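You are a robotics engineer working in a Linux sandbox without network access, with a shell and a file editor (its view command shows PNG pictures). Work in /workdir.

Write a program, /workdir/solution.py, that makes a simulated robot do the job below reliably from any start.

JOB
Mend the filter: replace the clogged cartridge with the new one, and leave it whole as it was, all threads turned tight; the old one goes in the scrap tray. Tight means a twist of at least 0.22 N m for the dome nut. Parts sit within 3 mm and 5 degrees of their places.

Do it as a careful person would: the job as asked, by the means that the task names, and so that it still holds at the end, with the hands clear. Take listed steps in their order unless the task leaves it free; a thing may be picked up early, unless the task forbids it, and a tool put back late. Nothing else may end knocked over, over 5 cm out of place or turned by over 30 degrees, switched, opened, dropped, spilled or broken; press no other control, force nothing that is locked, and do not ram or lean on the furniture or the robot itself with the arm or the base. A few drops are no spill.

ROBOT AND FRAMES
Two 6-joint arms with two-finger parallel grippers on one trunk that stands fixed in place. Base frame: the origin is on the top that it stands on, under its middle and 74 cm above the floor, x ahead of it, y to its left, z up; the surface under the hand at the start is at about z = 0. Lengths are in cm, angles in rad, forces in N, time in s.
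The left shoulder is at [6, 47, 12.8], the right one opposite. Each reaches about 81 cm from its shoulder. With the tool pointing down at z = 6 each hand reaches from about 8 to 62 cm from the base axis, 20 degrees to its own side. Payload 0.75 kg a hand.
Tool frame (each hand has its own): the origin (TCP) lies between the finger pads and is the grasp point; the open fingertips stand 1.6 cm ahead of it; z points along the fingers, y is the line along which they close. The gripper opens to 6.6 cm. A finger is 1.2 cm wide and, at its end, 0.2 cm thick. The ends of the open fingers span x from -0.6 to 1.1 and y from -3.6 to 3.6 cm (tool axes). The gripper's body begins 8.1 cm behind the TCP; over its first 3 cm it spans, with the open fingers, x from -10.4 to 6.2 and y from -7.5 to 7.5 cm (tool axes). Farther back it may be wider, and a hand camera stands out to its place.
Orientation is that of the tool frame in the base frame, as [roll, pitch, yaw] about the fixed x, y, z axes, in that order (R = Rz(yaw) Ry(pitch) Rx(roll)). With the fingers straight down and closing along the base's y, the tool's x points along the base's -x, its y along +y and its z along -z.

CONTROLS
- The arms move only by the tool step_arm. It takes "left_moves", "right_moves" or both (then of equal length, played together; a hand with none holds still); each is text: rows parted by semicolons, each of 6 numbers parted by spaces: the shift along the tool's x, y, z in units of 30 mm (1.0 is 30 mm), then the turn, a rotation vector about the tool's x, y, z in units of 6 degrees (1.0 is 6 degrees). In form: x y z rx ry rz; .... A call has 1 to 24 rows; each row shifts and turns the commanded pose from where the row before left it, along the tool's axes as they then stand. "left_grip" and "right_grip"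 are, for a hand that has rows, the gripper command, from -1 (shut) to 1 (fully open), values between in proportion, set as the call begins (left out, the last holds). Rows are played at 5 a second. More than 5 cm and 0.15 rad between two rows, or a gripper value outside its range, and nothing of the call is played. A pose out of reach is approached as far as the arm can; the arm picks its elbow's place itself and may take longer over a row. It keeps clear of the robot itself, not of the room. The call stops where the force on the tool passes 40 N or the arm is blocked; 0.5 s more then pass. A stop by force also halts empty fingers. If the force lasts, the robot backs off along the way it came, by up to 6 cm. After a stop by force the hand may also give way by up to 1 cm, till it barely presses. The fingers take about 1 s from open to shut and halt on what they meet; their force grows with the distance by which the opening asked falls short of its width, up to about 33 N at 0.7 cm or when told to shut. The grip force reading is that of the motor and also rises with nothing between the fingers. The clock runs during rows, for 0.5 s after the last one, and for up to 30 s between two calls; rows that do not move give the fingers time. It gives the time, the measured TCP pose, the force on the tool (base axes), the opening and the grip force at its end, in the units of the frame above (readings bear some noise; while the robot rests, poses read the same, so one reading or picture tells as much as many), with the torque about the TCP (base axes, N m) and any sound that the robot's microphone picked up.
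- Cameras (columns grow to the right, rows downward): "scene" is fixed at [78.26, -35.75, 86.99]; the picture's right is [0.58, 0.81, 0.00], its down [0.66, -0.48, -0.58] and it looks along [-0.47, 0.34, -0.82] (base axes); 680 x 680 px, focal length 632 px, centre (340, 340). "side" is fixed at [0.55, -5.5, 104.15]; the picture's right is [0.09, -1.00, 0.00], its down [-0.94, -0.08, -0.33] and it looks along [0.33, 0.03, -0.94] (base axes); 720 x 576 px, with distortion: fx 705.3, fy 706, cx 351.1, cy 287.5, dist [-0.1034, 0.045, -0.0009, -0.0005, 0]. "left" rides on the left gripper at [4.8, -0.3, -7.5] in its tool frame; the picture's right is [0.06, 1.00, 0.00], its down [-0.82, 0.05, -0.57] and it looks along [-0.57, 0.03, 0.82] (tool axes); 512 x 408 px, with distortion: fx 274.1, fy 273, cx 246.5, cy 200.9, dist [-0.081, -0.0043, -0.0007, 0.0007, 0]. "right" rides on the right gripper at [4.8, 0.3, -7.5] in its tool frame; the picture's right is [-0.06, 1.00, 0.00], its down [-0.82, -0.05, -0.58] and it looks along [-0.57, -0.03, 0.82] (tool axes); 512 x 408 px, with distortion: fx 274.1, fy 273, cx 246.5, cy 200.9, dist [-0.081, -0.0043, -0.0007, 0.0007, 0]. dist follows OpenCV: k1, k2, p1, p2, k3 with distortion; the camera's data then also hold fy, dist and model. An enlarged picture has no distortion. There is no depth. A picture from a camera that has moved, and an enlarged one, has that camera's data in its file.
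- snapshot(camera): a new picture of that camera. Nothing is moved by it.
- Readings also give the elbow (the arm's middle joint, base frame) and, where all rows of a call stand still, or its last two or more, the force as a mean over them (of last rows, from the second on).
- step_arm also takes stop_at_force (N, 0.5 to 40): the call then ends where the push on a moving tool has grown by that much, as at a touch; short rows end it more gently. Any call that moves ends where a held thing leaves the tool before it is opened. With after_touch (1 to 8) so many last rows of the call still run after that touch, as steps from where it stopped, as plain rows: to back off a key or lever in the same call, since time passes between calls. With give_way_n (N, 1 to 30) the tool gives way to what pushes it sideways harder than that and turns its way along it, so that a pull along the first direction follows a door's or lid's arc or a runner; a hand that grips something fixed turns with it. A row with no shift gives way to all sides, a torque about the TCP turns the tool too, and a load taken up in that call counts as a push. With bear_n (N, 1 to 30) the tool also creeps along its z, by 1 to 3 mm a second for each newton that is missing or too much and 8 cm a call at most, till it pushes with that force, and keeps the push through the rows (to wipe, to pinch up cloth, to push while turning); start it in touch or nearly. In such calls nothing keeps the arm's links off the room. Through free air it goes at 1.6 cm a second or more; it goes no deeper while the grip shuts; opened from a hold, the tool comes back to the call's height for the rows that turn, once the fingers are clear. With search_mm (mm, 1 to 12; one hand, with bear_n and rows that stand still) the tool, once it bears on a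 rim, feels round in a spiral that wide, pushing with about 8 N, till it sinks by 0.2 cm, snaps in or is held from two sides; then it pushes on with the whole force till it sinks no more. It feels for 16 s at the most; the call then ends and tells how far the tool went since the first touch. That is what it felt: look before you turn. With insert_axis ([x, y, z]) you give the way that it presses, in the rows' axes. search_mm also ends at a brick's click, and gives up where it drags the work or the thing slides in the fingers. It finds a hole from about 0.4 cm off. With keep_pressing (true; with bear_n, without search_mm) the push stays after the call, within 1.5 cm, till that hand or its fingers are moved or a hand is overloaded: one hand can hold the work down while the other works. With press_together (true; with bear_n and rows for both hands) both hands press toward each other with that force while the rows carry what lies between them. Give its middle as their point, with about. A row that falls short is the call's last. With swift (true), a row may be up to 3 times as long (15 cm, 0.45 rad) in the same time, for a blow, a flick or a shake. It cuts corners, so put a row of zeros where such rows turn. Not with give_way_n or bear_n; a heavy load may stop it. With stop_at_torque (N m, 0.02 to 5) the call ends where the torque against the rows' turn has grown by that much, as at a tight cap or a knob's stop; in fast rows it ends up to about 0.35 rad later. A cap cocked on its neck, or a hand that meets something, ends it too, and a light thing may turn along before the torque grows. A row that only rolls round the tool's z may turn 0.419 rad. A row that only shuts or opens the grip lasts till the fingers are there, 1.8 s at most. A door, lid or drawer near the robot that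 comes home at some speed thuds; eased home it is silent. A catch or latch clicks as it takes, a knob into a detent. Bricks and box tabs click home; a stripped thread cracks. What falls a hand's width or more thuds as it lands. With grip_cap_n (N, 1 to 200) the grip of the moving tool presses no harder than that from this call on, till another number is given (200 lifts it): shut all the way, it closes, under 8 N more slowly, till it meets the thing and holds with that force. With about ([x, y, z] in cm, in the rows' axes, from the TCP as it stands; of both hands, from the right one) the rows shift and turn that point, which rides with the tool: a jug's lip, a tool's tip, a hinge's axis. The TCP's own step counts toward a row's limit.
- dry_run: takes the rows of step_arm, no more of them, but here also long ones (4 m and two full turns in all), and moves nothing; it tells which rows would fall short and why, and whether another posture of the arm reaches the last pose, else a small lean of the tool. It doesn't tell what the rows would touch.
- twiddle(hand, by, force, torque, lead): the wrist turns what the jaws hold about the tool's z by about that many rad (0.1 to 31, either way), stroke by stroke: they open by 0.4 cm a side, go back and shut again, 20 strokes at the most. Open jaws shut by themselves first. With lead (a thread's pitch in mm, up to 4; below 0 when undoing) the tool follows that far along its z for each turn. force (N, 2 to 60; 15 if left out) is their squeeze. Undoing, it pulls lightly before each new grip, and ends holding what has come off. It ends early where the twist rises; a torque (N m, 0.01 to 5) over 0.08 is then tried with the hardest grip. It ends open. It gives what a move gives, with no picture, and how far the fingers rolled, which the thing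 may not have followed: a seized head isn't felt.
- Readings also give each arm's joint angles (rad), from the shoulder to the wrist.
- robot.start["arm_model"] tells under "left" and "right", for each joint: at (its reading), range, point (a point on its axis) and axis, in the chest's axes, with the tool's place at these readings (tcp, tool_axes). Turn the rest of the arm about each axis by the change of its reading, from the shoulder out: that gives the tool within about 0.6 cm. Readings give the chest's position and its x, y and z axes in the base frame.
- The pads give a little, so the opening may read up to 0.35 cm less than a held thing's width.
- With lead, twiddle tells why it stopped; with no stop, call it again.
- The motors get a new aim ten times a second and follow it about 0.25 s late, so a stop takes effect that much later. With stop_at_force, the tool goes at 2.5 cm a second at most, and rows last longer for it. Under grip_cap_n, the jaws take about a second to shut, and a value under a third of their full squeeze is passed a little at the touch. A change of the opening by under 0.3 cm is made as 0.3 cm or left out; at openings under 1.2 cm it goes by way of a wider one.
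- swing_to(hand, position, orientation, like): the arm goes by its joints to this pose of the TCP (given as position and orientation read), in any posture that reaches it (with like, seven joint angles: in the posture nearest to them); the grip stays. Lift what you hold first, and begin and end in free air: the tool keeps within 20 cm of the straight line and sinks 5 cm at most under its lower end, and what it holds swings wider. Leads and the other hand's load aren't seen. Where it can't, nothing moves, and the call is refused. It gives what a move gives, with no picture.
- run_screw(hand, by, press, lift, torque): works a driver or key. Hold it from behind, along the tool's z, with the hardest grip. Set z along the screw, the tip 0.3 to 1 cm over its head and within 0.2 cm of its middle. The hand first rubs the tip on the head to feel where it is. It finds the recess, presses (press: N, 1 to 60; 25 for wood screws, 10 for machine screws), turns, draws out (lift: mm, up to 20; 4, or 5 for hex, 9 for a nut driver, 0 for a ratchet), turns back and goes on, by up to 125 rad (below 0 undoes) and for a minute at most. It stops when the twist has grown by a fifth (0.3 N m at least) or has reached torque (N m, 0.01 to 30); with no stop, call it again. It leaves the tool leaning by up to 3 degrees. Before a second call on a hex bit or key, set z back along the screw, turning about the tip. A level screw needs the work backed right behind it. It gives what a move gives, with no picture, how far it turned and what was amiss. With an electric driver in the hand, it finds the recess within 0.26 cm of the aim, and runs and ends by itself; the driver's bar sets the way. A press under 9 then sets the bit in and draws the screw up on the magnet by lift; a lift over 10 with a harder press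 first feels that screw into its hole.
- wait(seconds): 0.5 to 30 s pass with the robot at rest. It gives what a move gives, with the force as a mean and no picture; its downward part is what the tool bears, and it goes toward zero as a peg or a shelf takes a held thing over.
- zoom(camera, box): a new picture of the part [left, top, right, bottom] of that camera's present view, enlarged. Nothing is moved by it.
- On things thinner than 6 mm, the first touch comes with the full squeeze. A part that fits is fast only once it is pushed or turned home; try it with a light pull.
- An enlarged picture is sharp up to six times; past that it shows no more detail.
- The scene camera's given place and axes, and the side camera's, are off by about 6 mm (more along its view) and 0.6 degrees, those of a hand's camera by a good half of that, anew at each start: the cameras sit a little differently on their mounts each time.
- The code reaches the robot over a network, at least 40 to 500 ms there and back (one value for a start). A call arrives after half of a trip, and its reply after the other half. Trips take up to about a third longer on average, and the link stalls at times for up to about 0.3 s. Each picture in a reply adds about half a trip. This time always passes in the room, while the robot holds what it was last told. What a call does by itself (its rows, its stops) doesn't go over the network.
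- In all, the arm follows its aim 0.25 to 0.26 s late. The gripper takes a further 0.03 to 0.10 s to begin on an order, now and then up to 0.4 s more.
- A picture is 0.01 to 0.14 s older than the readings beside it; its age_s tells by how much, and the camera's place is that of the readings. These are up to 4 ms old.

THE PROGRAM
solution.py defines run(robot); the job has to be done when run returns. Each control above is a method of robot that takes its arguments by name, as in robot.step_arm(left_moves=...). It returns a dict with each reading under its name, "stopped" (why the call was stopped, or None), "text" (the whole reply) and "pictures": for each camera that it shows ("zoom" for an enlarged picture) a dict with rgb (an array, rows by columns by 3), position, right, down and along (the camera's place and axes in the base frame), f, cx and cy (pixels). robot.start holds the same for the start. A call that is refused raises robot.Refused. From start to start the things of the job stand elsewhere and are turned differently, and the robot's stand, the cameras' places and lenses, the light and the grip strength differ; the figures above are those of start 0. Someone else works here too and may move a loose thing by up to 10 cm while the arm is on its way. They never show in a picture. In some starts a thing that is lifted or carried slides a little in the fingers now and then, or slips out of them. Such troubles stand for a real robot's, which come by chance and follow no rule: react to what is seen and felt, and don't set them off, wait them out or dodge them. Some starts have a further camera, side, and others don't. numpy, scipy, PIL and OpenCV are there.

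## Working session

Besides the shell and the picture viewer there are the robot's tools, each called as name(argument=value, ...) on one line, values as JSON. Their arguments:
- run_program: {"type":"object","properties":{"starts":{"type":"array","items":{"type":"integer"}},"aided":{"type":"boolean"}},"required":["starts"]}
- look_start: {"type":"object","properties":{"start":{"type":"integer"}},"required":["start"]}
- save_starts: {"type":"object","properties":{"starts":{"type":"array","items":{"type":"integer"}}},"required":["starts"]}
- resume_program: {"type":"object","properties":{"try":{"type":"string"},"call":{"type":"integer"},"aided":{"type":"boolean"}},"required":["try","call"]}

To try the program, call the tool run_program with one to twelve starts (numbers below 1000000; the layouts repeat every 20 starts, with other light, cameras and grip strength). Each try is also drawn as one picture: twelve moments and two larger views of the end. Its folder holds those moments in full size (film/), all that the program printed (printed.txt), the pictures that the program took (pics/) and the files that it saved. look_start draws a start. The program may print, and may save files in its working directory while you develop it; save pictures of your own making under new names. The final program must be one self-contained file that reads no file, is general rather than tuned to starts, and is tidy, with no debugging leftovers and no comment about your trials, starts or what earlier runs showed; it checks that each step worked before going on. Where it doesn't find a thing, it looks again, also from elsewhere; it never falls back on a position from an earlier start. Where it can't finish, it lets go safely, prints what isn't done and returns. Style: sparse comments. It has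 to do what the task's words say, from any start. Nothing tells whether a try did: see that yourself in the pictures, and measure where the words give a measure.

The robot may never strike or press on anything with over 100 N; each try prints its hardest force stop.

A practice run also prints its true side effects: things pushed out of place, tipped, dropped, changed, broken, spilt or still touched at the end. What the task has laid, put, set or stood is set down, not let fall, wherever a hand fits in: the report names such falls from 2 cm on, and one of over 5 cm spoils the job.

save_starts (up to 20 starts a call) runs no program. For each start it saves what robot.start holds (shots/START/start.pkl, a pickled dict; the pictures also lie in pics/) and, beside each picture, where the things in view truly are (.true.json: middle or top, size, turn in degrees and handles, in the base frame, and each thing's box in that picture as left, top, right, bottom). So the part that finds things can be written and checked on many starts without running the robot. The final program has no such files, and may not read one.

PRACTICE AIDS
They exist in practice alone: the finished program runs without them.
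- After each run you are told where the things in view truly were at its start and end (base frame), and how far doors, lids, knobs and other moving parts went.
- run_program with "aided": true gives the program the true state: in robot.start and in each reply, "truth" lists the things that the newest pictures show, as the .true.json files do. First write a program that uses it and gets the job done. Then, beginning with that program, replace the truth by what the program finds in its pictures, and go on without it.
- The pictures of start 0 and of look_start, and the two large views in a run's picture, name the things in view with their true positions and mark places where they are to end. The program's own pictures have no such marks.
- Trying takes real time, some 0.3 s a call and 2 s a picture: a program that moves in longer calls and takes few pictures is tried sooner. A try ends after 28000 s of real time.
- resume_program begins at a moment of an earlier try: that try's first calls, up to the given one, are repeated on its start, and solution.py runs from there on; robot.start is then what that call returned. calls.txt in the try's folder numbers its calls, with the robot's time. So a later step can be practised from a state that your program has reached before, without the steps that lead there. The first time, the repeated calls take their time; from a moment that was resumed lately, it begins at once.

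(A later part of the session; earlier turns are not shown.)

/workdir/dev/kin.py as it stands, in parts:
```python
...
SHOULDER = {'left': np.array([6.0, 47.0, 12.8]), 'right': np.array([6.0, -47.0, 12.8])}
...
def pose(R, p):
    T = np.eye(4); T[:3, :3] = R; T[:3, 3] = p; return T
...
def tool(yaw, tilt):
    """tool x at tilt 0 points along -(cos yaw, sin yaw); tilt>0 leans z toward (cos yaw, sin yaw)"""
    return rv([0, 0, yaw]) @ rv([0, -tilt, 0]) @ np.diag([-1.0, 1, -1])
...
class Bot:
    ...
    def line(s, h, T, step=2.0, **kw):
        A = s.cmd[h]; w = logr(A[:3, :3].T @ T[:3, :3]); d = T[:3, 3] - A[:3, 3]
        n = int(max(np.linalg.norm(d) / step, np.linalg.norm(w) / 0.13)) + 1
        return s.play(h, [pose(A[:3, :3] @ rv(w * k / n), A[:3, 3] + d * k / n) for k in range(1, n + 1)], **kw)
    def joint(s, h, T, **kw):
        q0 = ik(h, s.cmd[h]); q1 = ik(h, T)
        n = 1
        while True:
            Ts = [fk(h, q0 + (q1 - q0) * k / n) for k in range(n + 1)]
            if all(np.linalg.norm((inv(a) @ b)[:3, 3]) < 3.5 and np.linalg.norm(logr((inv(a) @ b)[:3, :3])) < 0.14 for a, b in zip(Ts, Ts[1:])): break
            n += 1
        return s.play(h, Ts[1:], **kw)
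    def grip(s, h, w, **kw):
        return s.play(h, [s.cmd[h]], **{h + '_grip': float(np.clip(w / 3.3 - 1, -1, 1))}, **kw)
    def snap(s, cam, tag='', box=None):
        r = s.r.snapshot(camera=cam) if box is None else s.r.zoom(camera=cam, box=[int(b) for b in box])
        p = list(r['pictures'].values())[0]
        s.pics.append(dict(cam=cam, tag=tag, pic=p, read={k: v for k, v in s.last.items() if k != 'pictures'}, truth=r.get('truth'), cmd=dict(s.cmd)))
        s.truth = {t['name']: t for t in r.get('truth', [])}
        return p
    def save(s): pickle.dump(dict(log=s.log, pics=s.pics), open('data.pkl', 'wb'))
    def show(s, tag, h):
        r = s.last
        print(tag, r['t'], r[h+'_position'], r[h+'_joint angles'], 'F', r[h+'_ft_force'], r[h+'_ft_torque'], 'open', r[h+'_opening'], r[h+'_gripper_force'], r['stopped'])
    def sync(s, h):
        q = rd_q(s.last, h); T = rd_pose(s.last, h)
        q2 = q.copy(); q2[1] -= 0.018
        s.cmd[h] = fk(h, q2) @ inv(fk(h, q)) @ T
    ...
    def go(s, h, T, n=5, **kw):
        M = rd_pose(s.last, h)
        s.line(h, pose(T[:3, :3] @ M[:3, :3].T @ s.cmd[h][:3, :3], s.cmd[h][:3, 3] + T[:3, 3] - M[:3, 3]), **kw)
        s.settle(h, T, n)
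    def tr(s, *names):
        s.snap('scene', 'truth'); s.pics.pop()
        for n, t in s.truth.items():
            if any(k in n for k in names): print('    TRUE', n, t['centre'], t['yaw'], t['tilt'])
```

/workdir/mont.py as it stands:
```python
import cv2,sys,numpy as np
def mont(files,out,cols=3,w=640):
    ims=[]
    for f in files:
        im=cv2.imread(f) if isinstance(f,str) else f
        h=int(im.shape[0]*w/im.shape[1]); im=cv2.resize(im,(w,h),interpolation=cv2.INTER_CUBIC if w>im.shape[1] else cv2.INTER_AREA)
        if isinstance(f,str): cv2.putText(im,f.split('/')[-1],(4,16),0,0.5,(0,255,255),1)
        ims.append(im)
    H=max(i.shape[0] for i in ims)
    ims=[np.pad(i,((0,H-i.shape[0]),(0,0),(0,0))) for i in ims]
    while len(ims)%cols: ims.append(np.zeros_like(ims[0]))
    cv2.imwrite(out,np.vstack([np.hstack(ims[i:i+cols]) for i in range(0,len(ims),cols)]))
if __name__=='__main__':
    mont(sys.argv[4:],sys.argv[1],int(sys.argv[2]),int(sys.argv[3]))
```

```bash
cd /workdir; d=$(ls -d runs/* | tail -1); cat $d/printed.txt | tr -d , ; tail -3 $d/calls.txt
```

```text
at 17.2 [31.4 -8.26 16.44] [0.99 0.375 0.0 1.267 0.002 1.504 2.793] F [-7.8 -10.7 -1.8] [0.2 -0.18 -0.01] open 4.6 0.2 None
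grip 18.9 [31.51 -8.28 16.45] [0.984 0.377 0.0 1.264 0.007 1.508 2.784] F [-5.4 -7.7 0.2] [0.33 0.28 0.06] open 3.28 32.7 None
brk 19.9 [31.51 -8.28 16.45] [0.986 0.377 0.0 1.264 0.007 1.508 2.733] F [-6.7 -10.1 -0.6] [0.42 0.04 -0.16] open 3.28 32.8 None
    TRUE filter head [31.5 -8.2 8.0] -67.0 0
    TRUE dome nut [31.5 -8.2 15.5] -64.0 0
brk 21.6 [31.51 -8.28 16.45] [0.986 0.377 0.0 1.262 0.005 1.51 2.655] F [-8.1 -10.2 0.1] [0.45 -0.15 -0.15] open 3.28 33.1 None
    TRUE filter head [31.5 -8.2 8.0] -67.0 0
    TRUE dome nut [31.5 -8.2 15.5] -59.0 0
brk 23.1 [31.51 -8.28 16.45] [0.986 0.379 0.0 1.262 0.005 1.51 2.566] F [-6.2 -7.6 0.8] [0.27 -0.46 -0.1] open 3.28 32.8 None
    TRUE filter head [31.5 -8.2 8.0] -67.0 0
    TRUE dome nut [31.5 -8.2 15.5] -54.0 0
brk 24.6 [31.51 -8.28 16.45] [0.986 0.379 0.0 1.262 0.005 1.51 2.48] F [-5.2 -6.6 -0.6] [0.23 -0.48 -0.06] open 3.28 33.2 None
    TRUE filter head [31.5 -8.2 8.0] -67.0 0
    TRUE dome nut [31.5 -8.2 15.5] -49.0 0
brk 26.1 [31.5 -8.27 16.45] [0.986 0.379 0.0 1.262 0.005 1.51 2.402] F [-5.5 -8.1 0.8] [0.26 -0.45 -0.05] open 3.28 32.4 None
    TRUE filter head [31.5 -8.2 8.0] -67.0 0
    TRUE dome nut [31.5 -8.2 15.5] -45.0 0
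turned 30.0 [31.53 -8.29 16.48] [0.986 0.379 0.0 1.26 0.003 1.511 -2.794] F [-1.4 -2.0 3.8] [-0.21 -0.1 -0.01] open 3.28 33.2 None
    TRUE filter head [31.5 -8.2 8.0] -67.0 0
    TRUE filter dome [31.5 -8.2 9.4] -66.0 0
    TRUE dome nut [31.5 -8.2 15.5] -107.0 0
pull 31.7 [31.53 -8.28 16.49] [0.986 0.389 0.0 1.244 0.005 1.531 -2.798] F [-7.2 -10.7 -14.4] [0.39 -0.13 -0.04] open 3.28 32.5 None
    TRUE filter head [31.5 -8.2 8.0] -67.0 0
    TRUE dome nut [31.5 -8.2 15.5] -107.0 0
back 33.4 [31.53 -8.28 16.49] [0.986 0.389 0.0 1.244 0.005 1.531 -2.801] F [2.9 5.4 10.9] [-0.35 0.19 -0.09] open 3.28 32.5 None
70.26177930831909
grip 39.5 [31.52 -8.09 16.45] [0.988 0.386 0.0 1.25 0.005 1.517 2.789] F [-3.4 -3.7 0.7] [0.28 0.05 0.05] open 3.22 32.9 None
turned 43.2 [31.68 -8.14 16.49] [0.986 0.382 0.0 1.253 0.003 1.511 -2.8] F [-0.8 0.1 -0.3] [-0.31 -0.22 -0.04] open 3.2 33.5 None
    TRUE filter head [31.5 -8.2 8.0] -67.0 0
    TRUE filter dome [31.5 -8.2 9.4] 96.0 0
    TRUE dome nut [31.5 -8.2 15.6] -150.0 0
pull 44.9 [31.48 -8.24 16.56] [0.986 0.387 0.0 1.244 0.007 1.529 -2.808] F [-6.4 -7.8 -14.2] [0.23 -0.29 0.0] open 3.2 33.1 None
    TRUE filter head [31.4 -8.3 8.0] -67.0 1
    TRUE dome nut [31.3 -8.3 15.7] -149.0 1
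back 46.6 [31.65 -8.16 16.49] [0.984 0.389 0.0 1.243 0.009 1.524 -2.813] F [3.9 6.3 6.0] [-0.28 0.2 0.03] open 3.2 33.0 None
42.42055892944336
grip 53.1 [31.55 -8.07 16.46] [0.988 0.387 0.0 1.246 0.005 1.518 2.789] F [1.3 4.4 4.0] [-0.25 0.11 -0.05] open 3.2 33.0 None
turned 56.7 [31.69 -8.15 16.51] [0.986 0.384 0.0 1.251 0.002 1.511 -2.8] F [3.7 7.7 4.3] [-0.34 -0.1 -0.03] open 3.2 33.0 None
    TRUE filter head [31.5 -8.2 8.0] -67.0 0
    TRUE filter dome [31.5 -8.2 9.4] -58.0 0
    TRUE dome nut [31.5 -8.2 15.7] 170.0 0
pull 58.4 [31.4 -8.18 16.56] [0.99 0.386 0.0 1.246 0.003 1.527 -2.808] F [-5.9 -8.2 -15.5] [0.22 -0.38 -0.01] open 3.2 33.2 None
    TRUE filter head [31.2 -8.2 8.0] -65.0 0
    TRUE dome nut [31.2 -8.2 15.8] 171.0 0
back 60.1 [31.46 -8.1 16.5] [0.99 0.387 0.0 1.246 0.005 1.524 -2.808] F [4.9 8.8 8.5] [-0.26 0.23 -0.04] open 3.2 33.0 None
34.39920163154602
grip 66.2 [31.32 -7.94 16.44] [0.991 0.386 0.0 1.25 0.01 1.517 2.787] F [2.2 5.4 2.1] [0.12 0.15 0.06] open 3.22 32.6 None
turned 69.8 [31.82 -8.12 16.56] [0.984 0.382 0.0 1.25 0.002 1.508 -2.796] F [-1.7 -1.9 0.7] [0.0 0.04 -0.06] open 3.22 33.0 None
    TRUE filter head [31.6 -8.2 8.0] -63.0 0
    TRUE filter dome [31.5 -8.2 9.4] 28.0 0
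    TRUE dome nut [31.5 -8.3 15.8] 130.0 0
pull 71.6 [31.49 -8.26 16.68] [0.988 0.387 0.0 1.239 0.002 1.536 -2.801] F [-7.9 -8.7 -17.0] [0.33 -0.36 0.0] open 3.22 32.7 None
    TRUE filter head [31.3 -8.3 8.1] -63.0 1
    TRUE dome nut [31.2 -8.4 15.9] 131.0 1
back 73.3 [31.77 -8.09 16.56] [0.984 0.389 0.0 1.241 0.003 1.52 -2.808] F [6.5 10.6 4.9] [-0.19 0.27 0.03] open 3.22 32.6 None
38.253562927246094
grip 79.7 [31.5 -8.19 16.46] [0.986 0.389 0.0 1.244 0.007 1.527 2.787] F [-1.6 -0.3 0.3] [-0.13 0.09 0.06] open 3.2 33.6 None
turned 83.4 [31.57 -8.2 16.54] [0.986 0.387 0.0 1.246 0.002 1.525 -2.798] F [-3.1 -3.8 0.3] [0.12 -0.21 -0.05] open 3.2 33.0 None
    TRUE filter head [31.5 -8.2 8.0] -63.0 0
    TRUE filter dome [31.5 -8.2 9.4] 56.0 0
    TRUE dome nut [31.5 -8.2 15.9] 88.0 0
pull 85.3 [31.49 -8.27 16.61] [0.988 0.398 0.0 1.227 0.003 1.552 -2.803] F [-8.6 -10.9 -13.8] [0.32 -0.2 -0.02] open 3.2 32.6 None
    TRUE filter head [31.4 -8.3 8.0] -63.0 0
    TRUE dome nut [31.4 -8.3 15.9] 88.0 0
back 87.0 [31.58 -8.23 16.55] [0.986 0.4 0.0 1.227 0.003 1.548 -2.806] F [2.8 5.2 5.1] [-0.32 0.26 -0.02] open 3.2 33.0 None
32.675713539123535
grip 93.2 [31.57 -7.96 16.48] [0.988 0.393 0.0 1.239 0.007 1.524 2.791] F [-0.2 -0.2 1.1] [0.34 -0.05 0.04] open 3.2 33.2 None
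turned 96.8 [31.77 -8.1 16.6] [0.986 0.389 0.0 1.239 0.0 1.522 -2.794] F [2.5 3.3 -0.5] [-0.34 -0.03 -0.08] open 3.17 33.4 None
    TRUE filter head [31.5 -8.2 8.0] -63.0 0
    TRUE filter dome [31.5 -8.2 9.4] 13.0 0
    TRUE dome nut [31.5 -8.2 16.0] 49.0 0
pull 98.5 [31.31 -8.22 16.72] [0.991 0.389 0.0 1.236 0.003 1.545 -2.806] F [-7.1 -10.4 -18.5] [0.21 -0.33 0.01] open 3.17 33.2 None
    TRUE filter head [31.2 -8.3 8.1] -62.0 1
    TRUE dome nut [31.0 -8.4 16.1] 50.0 1
back 100.2 [31.57 -8.1 16.61] [0.988 0.391 0.0 1.237 0.003 1.531 -2.806] F [4.2 6.4 2.5] [-0.03 0.33 -0.02] open 3.17 33.3 None
29.606581687927246
grip 106.6 [31.33 -7.99 16.59] [0.993 0.389 0.0 1.239 0.005 1.529 2.791] F [3.5 7.8 2.7] [-0.26 0.09 0.06] open 3.22 32.8 None
turned 110.2 [31.54 -8.04 16.7] [0.988 0.387 0.0 1.239 0.003 1.525 -2.803] F [-1.8 -1.3 0.2] [-0.17 0.03 -0.02] open 3.2 32.8 None
    TRUE filter head [31.3 -8.2 8.0] -62.0 0
    TRUE filter dome [31.3 -8.2 9.4] 14.0 0
    TRUE dome nut [31.3 -8.3 16.1] 3.0 1
pull 111.9 [31.54 -8.17 17.53] [0.988 0.387 0.0 1.211 0.003 1.56 -2.808] F [-5.6 -8.4 -4.4] [0.25 -0.14 -0.03] open 3.2 32.9 None
    TRUE filter head [31.3 -8.2 8.0] -62.0 0
    TRUE dome nut [31.3 -8.4 16.9] 3.0 1
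up 113.8 [31.56 -8.25 21.83] [0.986 0.387 0.0 1.066 0.003 1.698 -2.808] F [-8.7 -11.8 -6.1] [0.24 -0.11 0.01] open 3.2 33.1 None
    TRUE dome nut [31.3 -8.4 21.2] 3.0 1
79 114.1 s snapshot
80 114.5 s snapshot
81 115.0 s zoom
```

```bash
cd /workdir; cat > dev/e5.py <<'E'
def proj(p,X):
    d=np.array(X,float)-p['position']
    return np.array([p['cx']+p['f']*d@p['right']/(d@p['along']),p['cy']+p['f']*d@p['down']/(d@p['along'])]), p['f']/(d@p['along'])
def run(robot):
    b=Bot(robot)
    for h in SHOULDER: b.sync(h)
    cams={c:b.snap(c) for c in ('scene','side')}
    def fz(X,w,tag):
        for c,p in cams.items():
            u,k=proj(p,X); H,W=p['rgb'].shape[:2]
            b.snap(c,tag,np.clip([u[0]-w*k*W/H,u[1]-w*k,u[0]+w*k*W/H,u[1]+w*k],0,[W,H,W,H]))
    def hz(h,tag):
        b.snap(h,tag); b.snap(h,tag,[118,70,374,274])
    def P(n,z): 
        b.tr(); return np.array(b.truth[n]['centre'][:2]+[z])
    def top(h,X):
        d=X-SHOULDER[h]; az=np.arctan2(d[1],d[0])
        return pose(tool(az+np.pi-0.35,-0.52),X)@pose(np.eye(3),[0,0,-0.85])
    h='right'; up=lambda z:np.array([0,0,z])
    N=np.array([44,-45,0.]); R=tool(0,0)
    b.joint(h,pose(R,N+up(22))); b.go(h,pose(R,N+up(3)),2); b.go(h,pose(R,N+up(1.9)),2); b.tr('nut'); b.grip(h,4.6); b.line(h,pose(R,N+up(8))); b.grip(h,6.6)
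    hz(h,'nut table'); b.line(h,pose(R,N+up(25)))
    for name,zg,S,zs in (('filter dome',12.7,[52,-17,0],8.7),('pressure disc',13.6,[58,-30,0],1.2),('clogged cartridge',11,[31,-31,0],6.7)):
        F=P(name,0)
        b.joint(h,top(h,F+up(26))); hz(h,name+' high'); b.go(h,top(h,F+up(17))); hz(h,name+' over'); fz(F+up(10),7,name)
        b.go(h,top(h,F+up(zg))); b.show('at',h); hz(h,name+' at'); b.tr(name,'head')
        b.grip(h,0); b.show('grip',h); hz(h,name+' grip'); b.tr(name,'head')
        b.go(h,top(h,F+up(zg+(13 if 'disc' not in name else 4))),0,step=0.7); b.show('lifted',h); b.tr(name,'head'); hz(h,name+' lifted'); fz(F+up(18),8,name)
        S=np.array(S,float)
        b.joint(h,top(h,S+up(26))); b.go(h,top(h,S+up(zs+2)),2); b.tr(name)
        b.go(h,top(h,S+up(zs)),1,step=0.4); b.show('down',h); b.tr(name); b.grip(h,6.6); b.tr(name)
        b.line(h,top(h,S+up(zs+6))); hz(h,name+' table'); b.line(h,top(h,S+up(26))); fz(S+up(zs/2),7,name)
    F=P('filter head',0)
    fz(F+up(4),9,'bare'); fz(F+up(4),4,'bare'); fz(F+up(14),3,'bare')
    b.joint(h,top(h,F+up(26))); hz(h,'bare'); b.snap(h,'bare',[203,140,289,208])
    b.joint(h,top(h,F+[-6,-6,20])); hz(h,'bare')
    b.joint(h,pose(tool(0,0),[30,-47,30]))
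    h='left'; C=P('new cartridge',0)
    b.joint(h,top(h,C+up(28))); hz(h,'new high'); b.go(h,top(h,C+up(11))); hz(h,'new over'); b.go(h,top(h,C+up(6.2))); b.grip(h,0); hz(h,'new grip'); b.tr('new')
    b.line(h,top(h,C+up(24))); b.joint(h,top(h,F+up(24))); b.go(h,top(h,F+up(23))); hz(h,'new over rod'); b.snap(h,'new over rod',[203,140,289,208]); b.tr('new','head')
    b.save()
E
cat dev/kin.py dev/e5.py > solution.py
```

```text
(no output)
```

resume_program(try="runs/008_start17", call=79, aided=true)

```text
start 17: the program ran to its end; ended at 334 s after 206 calls; force stops 0; side effects: wf new is still touched; picture: runs/009_start17/film.png
truly, at the start (base frame, cm): filter head middle [31.5, -8.2, 8.0], turned -67.0 degrees; new cartridge middle [27.1, 14.2, 4.0], turned -102.0 degrees; pressure disc middle [31.5, -8.2, 13.4], turned -67.0 degrees; filter dome middle [31.5, -8.2, 9.4], turned -67.0 degrees; dome nut middle [31.5, -8.2, 15.4], turned -67.0 degrees; clogged cartridge middle [31.5, -8.2, 8.8], turned -67.0 degrees; scrap top [30.1, -31.6, 0.4], turned -122.0 degrees; scrap tray middle [30.1, -31.6, 1.8], turned -122.0 degrees; filter leaflet middle [53.4, 21.9, 13.3], turned -87.0 degrees
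truly, at the end (base frame, cm): filter head middle [31.3, -8.2, 8.0], turned -62.0 degrees; new cartridge middle [30.0, -9.0, 21.2], turned -110.0 degrees; pressure disc middle [57.8, -29.7, 0.6], turned -104.0 degrees; filter dome middle [52.1, -16.9, 5.4], turned -10.0 degrees; dome nut middle [44.0, -45.2, 0.8], turned 143.0 degrees; clogged cartridge middle [31.4, -30.7, 4.4], turned -85.0 degrees; scrap top [30.1, -31.6, 0.4], turned -122.0 degrees; scrap tray middle [30.1, -31.6, 1.8], turned -122.0 degrees; filter leaflet middle [53.4, 21.9, 13.3], turned -87.0 degrees
lter dome [31.2, -8.1, 20.8] 15.0 2
    TRUE filter dome [52.1, -17.0, 7.4] -9.0 2
down 180.2 [51.54, -17.09, 9.49] [0.656, 0.412, 0.0, 1.536, -0.307, 0.742, -2.539] F [2.0, 0.0, 3.1] [-0.09, 0.22, -0.09] open 5.51 33.1 None
    TRUE filter dome [51.9, -16.9, 5.5] -9.0 2
    TRUE filter dome [52.1, -16.9, 5.4] -10.0 0
at 206.4 [30.81, -8.48, 14.08] [1.091, 0.093, 0.0, 1.841, -0.314, 0.759, -2.52] F [-1.9, -2.6, -2.4] [-0.18, 0.0, -0.05] open 6.6 0.1 None
    TRUE filter head [31.3, -8.2, 8.0] -62.0 0
    TRUE pressure disc [31.2, -8.2, 13.4] -61.0 0
grip 210.0 [30.97, -8.51, 14.16] [1.087, 0.093, 0.0, 1.84, -0.312, 0.761, -2.52] F [-1.2, -1.9, 0.6] [0.29, -0.02, 0.04] open 4.45 32.8 None
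    TRUE filter head [31.3, -8.2, 8.0] -62.0 0
    TRUE pressure disc [31.3, -8.1, 13.4] -63.0 0
lifted 213.3 [30.91, -8.27, 17.48] [1.094, 0.07, 0.0, 1.752, -0.288, 0.874, -2.555] F [0.5, 0.0, -6.1] [0.17, -0.22, 0.06] open 4.42 32.5 None
    TRUE filter head [31.3, -8.2, 8.0] -62.0 0
    TRUE pressure disc [31.2, -7.9, 16.8] -64.0 0
    TRUE pressure disc [57.9, -29.8, 3.2] -102.0 0
down 225.9 [57.5, -30.01, 1.95] [0.396, 0.52, 0.0, 1.637, -0.417, 0.543, -2.405] F [2.5, 0.8, 4.1] [-0.05, 0.2, -0.09] open 4.42 32.2 None
    TRUE pressure disc [57.9, -29.9, 1.3] -102.0 0
    TRUE pressure disc [57.8, -29.7, 0.6] -104.0 0
at 250.2 [30.98, -8.44, 11.7] [1.091, 0.124, 0.0, 1.89, -0.354, 0.679, -2.471] F [1.1, 1.1, 3.7] [0.12, 0.09, -0.02] open 6.6 0.1 None
    TRUE filter head [31.3, -8.2, 8.0] -62.0 0
    TRUE clogged cartridge [31.3, -8.2, 8.8] -62.0 0
grip 253.1 [31.06, -8.53, 11.66] [1.091, 0.124, 0.0, 1.892, -0.367, 0.679, -2.452] F [1.2, 2.7, 5.2] [0.02, 0.18, -0.03] open 3.61 32.8 None
    TRUE filter head [31.3, -8.2, 8.0] -62.0 0
    TRUE clogged cartridge [31.3, -8.2, 8.8] -62.0 0
lifted 259.2 [30.91, -8.49, 23.13] [1.089, 0.049, 0.0, 1.578, -0.243, 1.089, -2.639] F [0.1, 0.5, -7.0] [0.22, -0.21, 0.01] open 3.59 32.8 None
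    TRUE filter head [31.3, -8.2, 8.0] -62.0 0
    TRUE clogged cartridge [31.2, -8.1, 20.4] -61.0 2
    TRUE clogged cartridge [30.9, -31.1, 6.3] -85.0 3
down 271.9 [30.68, -31.01, 7.51] [0.742, -0.307, 0.0, 2.536, -0.525, 0.508, -2.204] F [1.1, 0.3, 5.9] [-0.19, 0.16, -0.14] open 3.59 33.3 None
    TRUE clogged cartridge [31.1, -30.8, 4.7] -85.0 3
    TRUE clogged cartridge [31.4, -30.7, 4.4] -85.0 0
    TRUE new cartridge [26.5, 14.1, 4.1] -103.0 0
    TRUE filter head [31.3, -8.2, 8.0] -62.0 0
    TRUE new cartridge [30.0, -9.0, 21.2] -110.0 1
```

```bash
cd /workdir; d=$(ls -d runs/* | tail -1); cat $d/printed.txt | tr -d , ; tail -3 $d/calls.txt
```

```text
    TRUE dome nut [44.6 -45.0 1.4] 146.0 2
at 159.7 [30.99 -8.45 13.45] [1.089 0.099 0.0 1.859 -0.326 0.73 -2.496] F [0.9 0.9 4.9] [-0.18 0.17 -0.08] open 6.6 0.0 None
    TRUE filter head [31.3 -8.2 8.0] -62.0 0
    TRUE filter dome [31.3 -8.2 9.4] 14.0 0
grip 162.8 [30.95 -8.46 13.4] [1.093 0.099 0.0 1.859 -0.335 0.731 -2.487] F [-1.9 -2.9 0.5] [0.35 -0.2 0.08] open 5.51 33.1 None
    TRUE filter head [31.3 -8.2 8.0] -62.0 0
    TRUE filter dome [31.2 -8.1 9.4] 14.0 1
lifted 168.9 [30.9 -8.38 24.84] [1.091 0.047 0.0 1.524 -0.236 1.138 -2.655] F [-0.7 -0.8 -6.5] [0.19 -0.2 0.04] open 5.51 32.8 None
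    TRUE filter head [31.3 -8.2 8.0] -62.0 0
    TRUE filter dome [31.2 -8.1 20.8] 15.0 2
    TRUE filter dome [52.1 -17.0 7.4] -9.0 2
down 180.2 [51.54 -17.09 9.49] [0.656 0.412 0.0 1.536 -0.307 0.742 -2.539] F [2.0 0.0 3.1] [-0.09 0.22 -0.09] open 5.51 33.1 None
    TRUE filter dome [51.9 -16.9 5.5] -9.0 2
    TRUE filter dome [52.1 -16.9 5.4] -10.0 0
at 206.4 [30.81 -8.48 14.08] [1.091 0.093 0.0 1.841 -0.314 0.759 -2.52] F [-1.9 -2.6 -2.4] [-0.18 0.0 -0.05] open 6.6 0.1 None
    TRUE filter head [31.3 -8.2 8.0] -62.0 0
    TRUE pressure disc [31.2 -8.2 13.4] -61.0 0
grip 210.0 [30.97 -8.51 14.16] [1.087 0.093 0.0 1.84 -0.312 0.761 -2.52] F [-1.2 -1.9 0.6] [0.29 -0.02 0.04] open 4.45 32.8 None
    TRUE filter head [31.3 -8.2 8.0] -62.0 0
    TRUE pressure disc [31.3 -8.1 13.4] -63.0 0
lifted 213.3 [30.91 -8.27 17.48] [1.094 0.07 0.0 1.752 -0.288 0.874 -2.555] F [0.5 0.0 -6.1] [0.17 -0.22 0.06] open 4.42 32.5 None
    TRUE filter head [31.3 -8.2 8.0] -62.0 0
    TRUE pressure disc [31.2 -7.9 16.8] -64.0 0
    TRUE pressure disc [57.9 -29.8 3.2] -102.0 0
down 225.9 [57.5 -30.01 1.95] [0.396 0.52 0.0 1.637 -0.417 0.543 -2.405] F [2.5 0.8 4.1] [-0.05 0.2 -0.09] open 4.42 32.2 None
    TRUE pressure disc [57.9 -29.9 1.3] -102.0 0
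    TRUE pressure disc [57.8 -29.7 0.6] -104.0 0
at 250.2 [30.98 -8.44 11.7] [1.091 0.124 0.0 1.89 -0.354 0.679 -2.471] F [1.1 1.1 3.7] [0.12 0.09 -0.02] open 6.6 0.1 None
    TRUE filter head [31.3 -8.2 8.0] -62.0 0
    TRUE clogged cartridge [31.3 -8.2 8.8] -62.0 0
grip 253.1 [31.06 -8.53 11.66] [1.091 0.124 0.0 1.892 -0.367 0.679 -2.452] F [1.2 2.7 5.2] [0.02 0.18 -0.03] open 3.61 32.8 None
    TRUE filter head [31.3 -8.2 8.0] -62.0 0
    TRUE clogged cartridge [31.3 -8.2 8.8] -62.0 0
lifted 259.2 [30.91 -8.49 23.13] [1.089 0.049 0.0 1.578 -0.243 1.089 -2.639] F [0.1 0.5 -7.0] [0.22 -0.21 0.01] open 3.59 32.8 None
    TRUE filter head [31.3 -8.2 8.0] -62.0 0
    TRUE clogged cartridge [31.2 -8.1 20.4] -61.0 2
    TRUE clogged cartridge [30.9 -31.1 6.3] -85.0 3
down 271.9 [30.68 -31.01 7.51] [0.742 -0.307 0.0 2.536 -0.525 0.508 -2.204] F [1.1 0.3 5.9] [-0.19 0.16 -0.14] open 3.59 33.3 None
    TRUE clogged cartridge [31.1 -30.8 4.7] -85.0 3
    TRUE clogged cartridge [31.4 -30.7 4.4] -85.0 0
    TRUE new cartridge [26.5 14.1 4.1] -103.0 0
    TRUE filter head [31.3 -8.2 8.0] -62.0 0
    TRUE new cartridge [30.0 -9.0 21.2] -110.0 1
283 332.4 s zoom
284 332.9 s zoom
285 333.4 s snapshot
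```

```bash
cd /workdir; cat > /tmp/a.py <<'E'
import pickle,cv2,sys
sys.path.insert(0,'.')
from mont import mont
P=pickle.load(open('runs/009_start17/data.pkl','rb'))['pics']
def im(i):
    p=P[i]; a=p['pic']['rgb'][:,:,::-1].copy(); cv2.putText(a,f"{i} {p['cam']} {p['tag']}",(4,18),0,0.6,(0,255,255),1); return a
hz=[i for i,p in enumerate(P) if p['cam'] in('left','right') and p['pic']['f']>300]
mont([im(i) for i in hz],'my/a.png',5,400)
fz=[i for i,p in enumerate(P) if p['cam'] not in('left','right') and p['pic']['f']>900]
print(hz,fz)
mont([im(i) for i in fz if 'bare' in P[i]['tag'] or (P[i]['cam']=='scene' and 'clogged' not in P[i]['tag'])],'my/b.png',4,500)
E
python3 /tmp/a.py
```

```text
[3, 5, 7, 11, 13, 15, 19, 23, 25, 29, 31, 33, 37, 41, 43, 47, 49, 51, 55, 65, 66, 68, 70, 72, 74, 76, 77] [8, 9, 16, 17, 20, 21, 26, 27, 34, 35, 38, 39, 44, 45, 52, 53, 56, 57, 58, 59, 60, 61, 62, 63]
```

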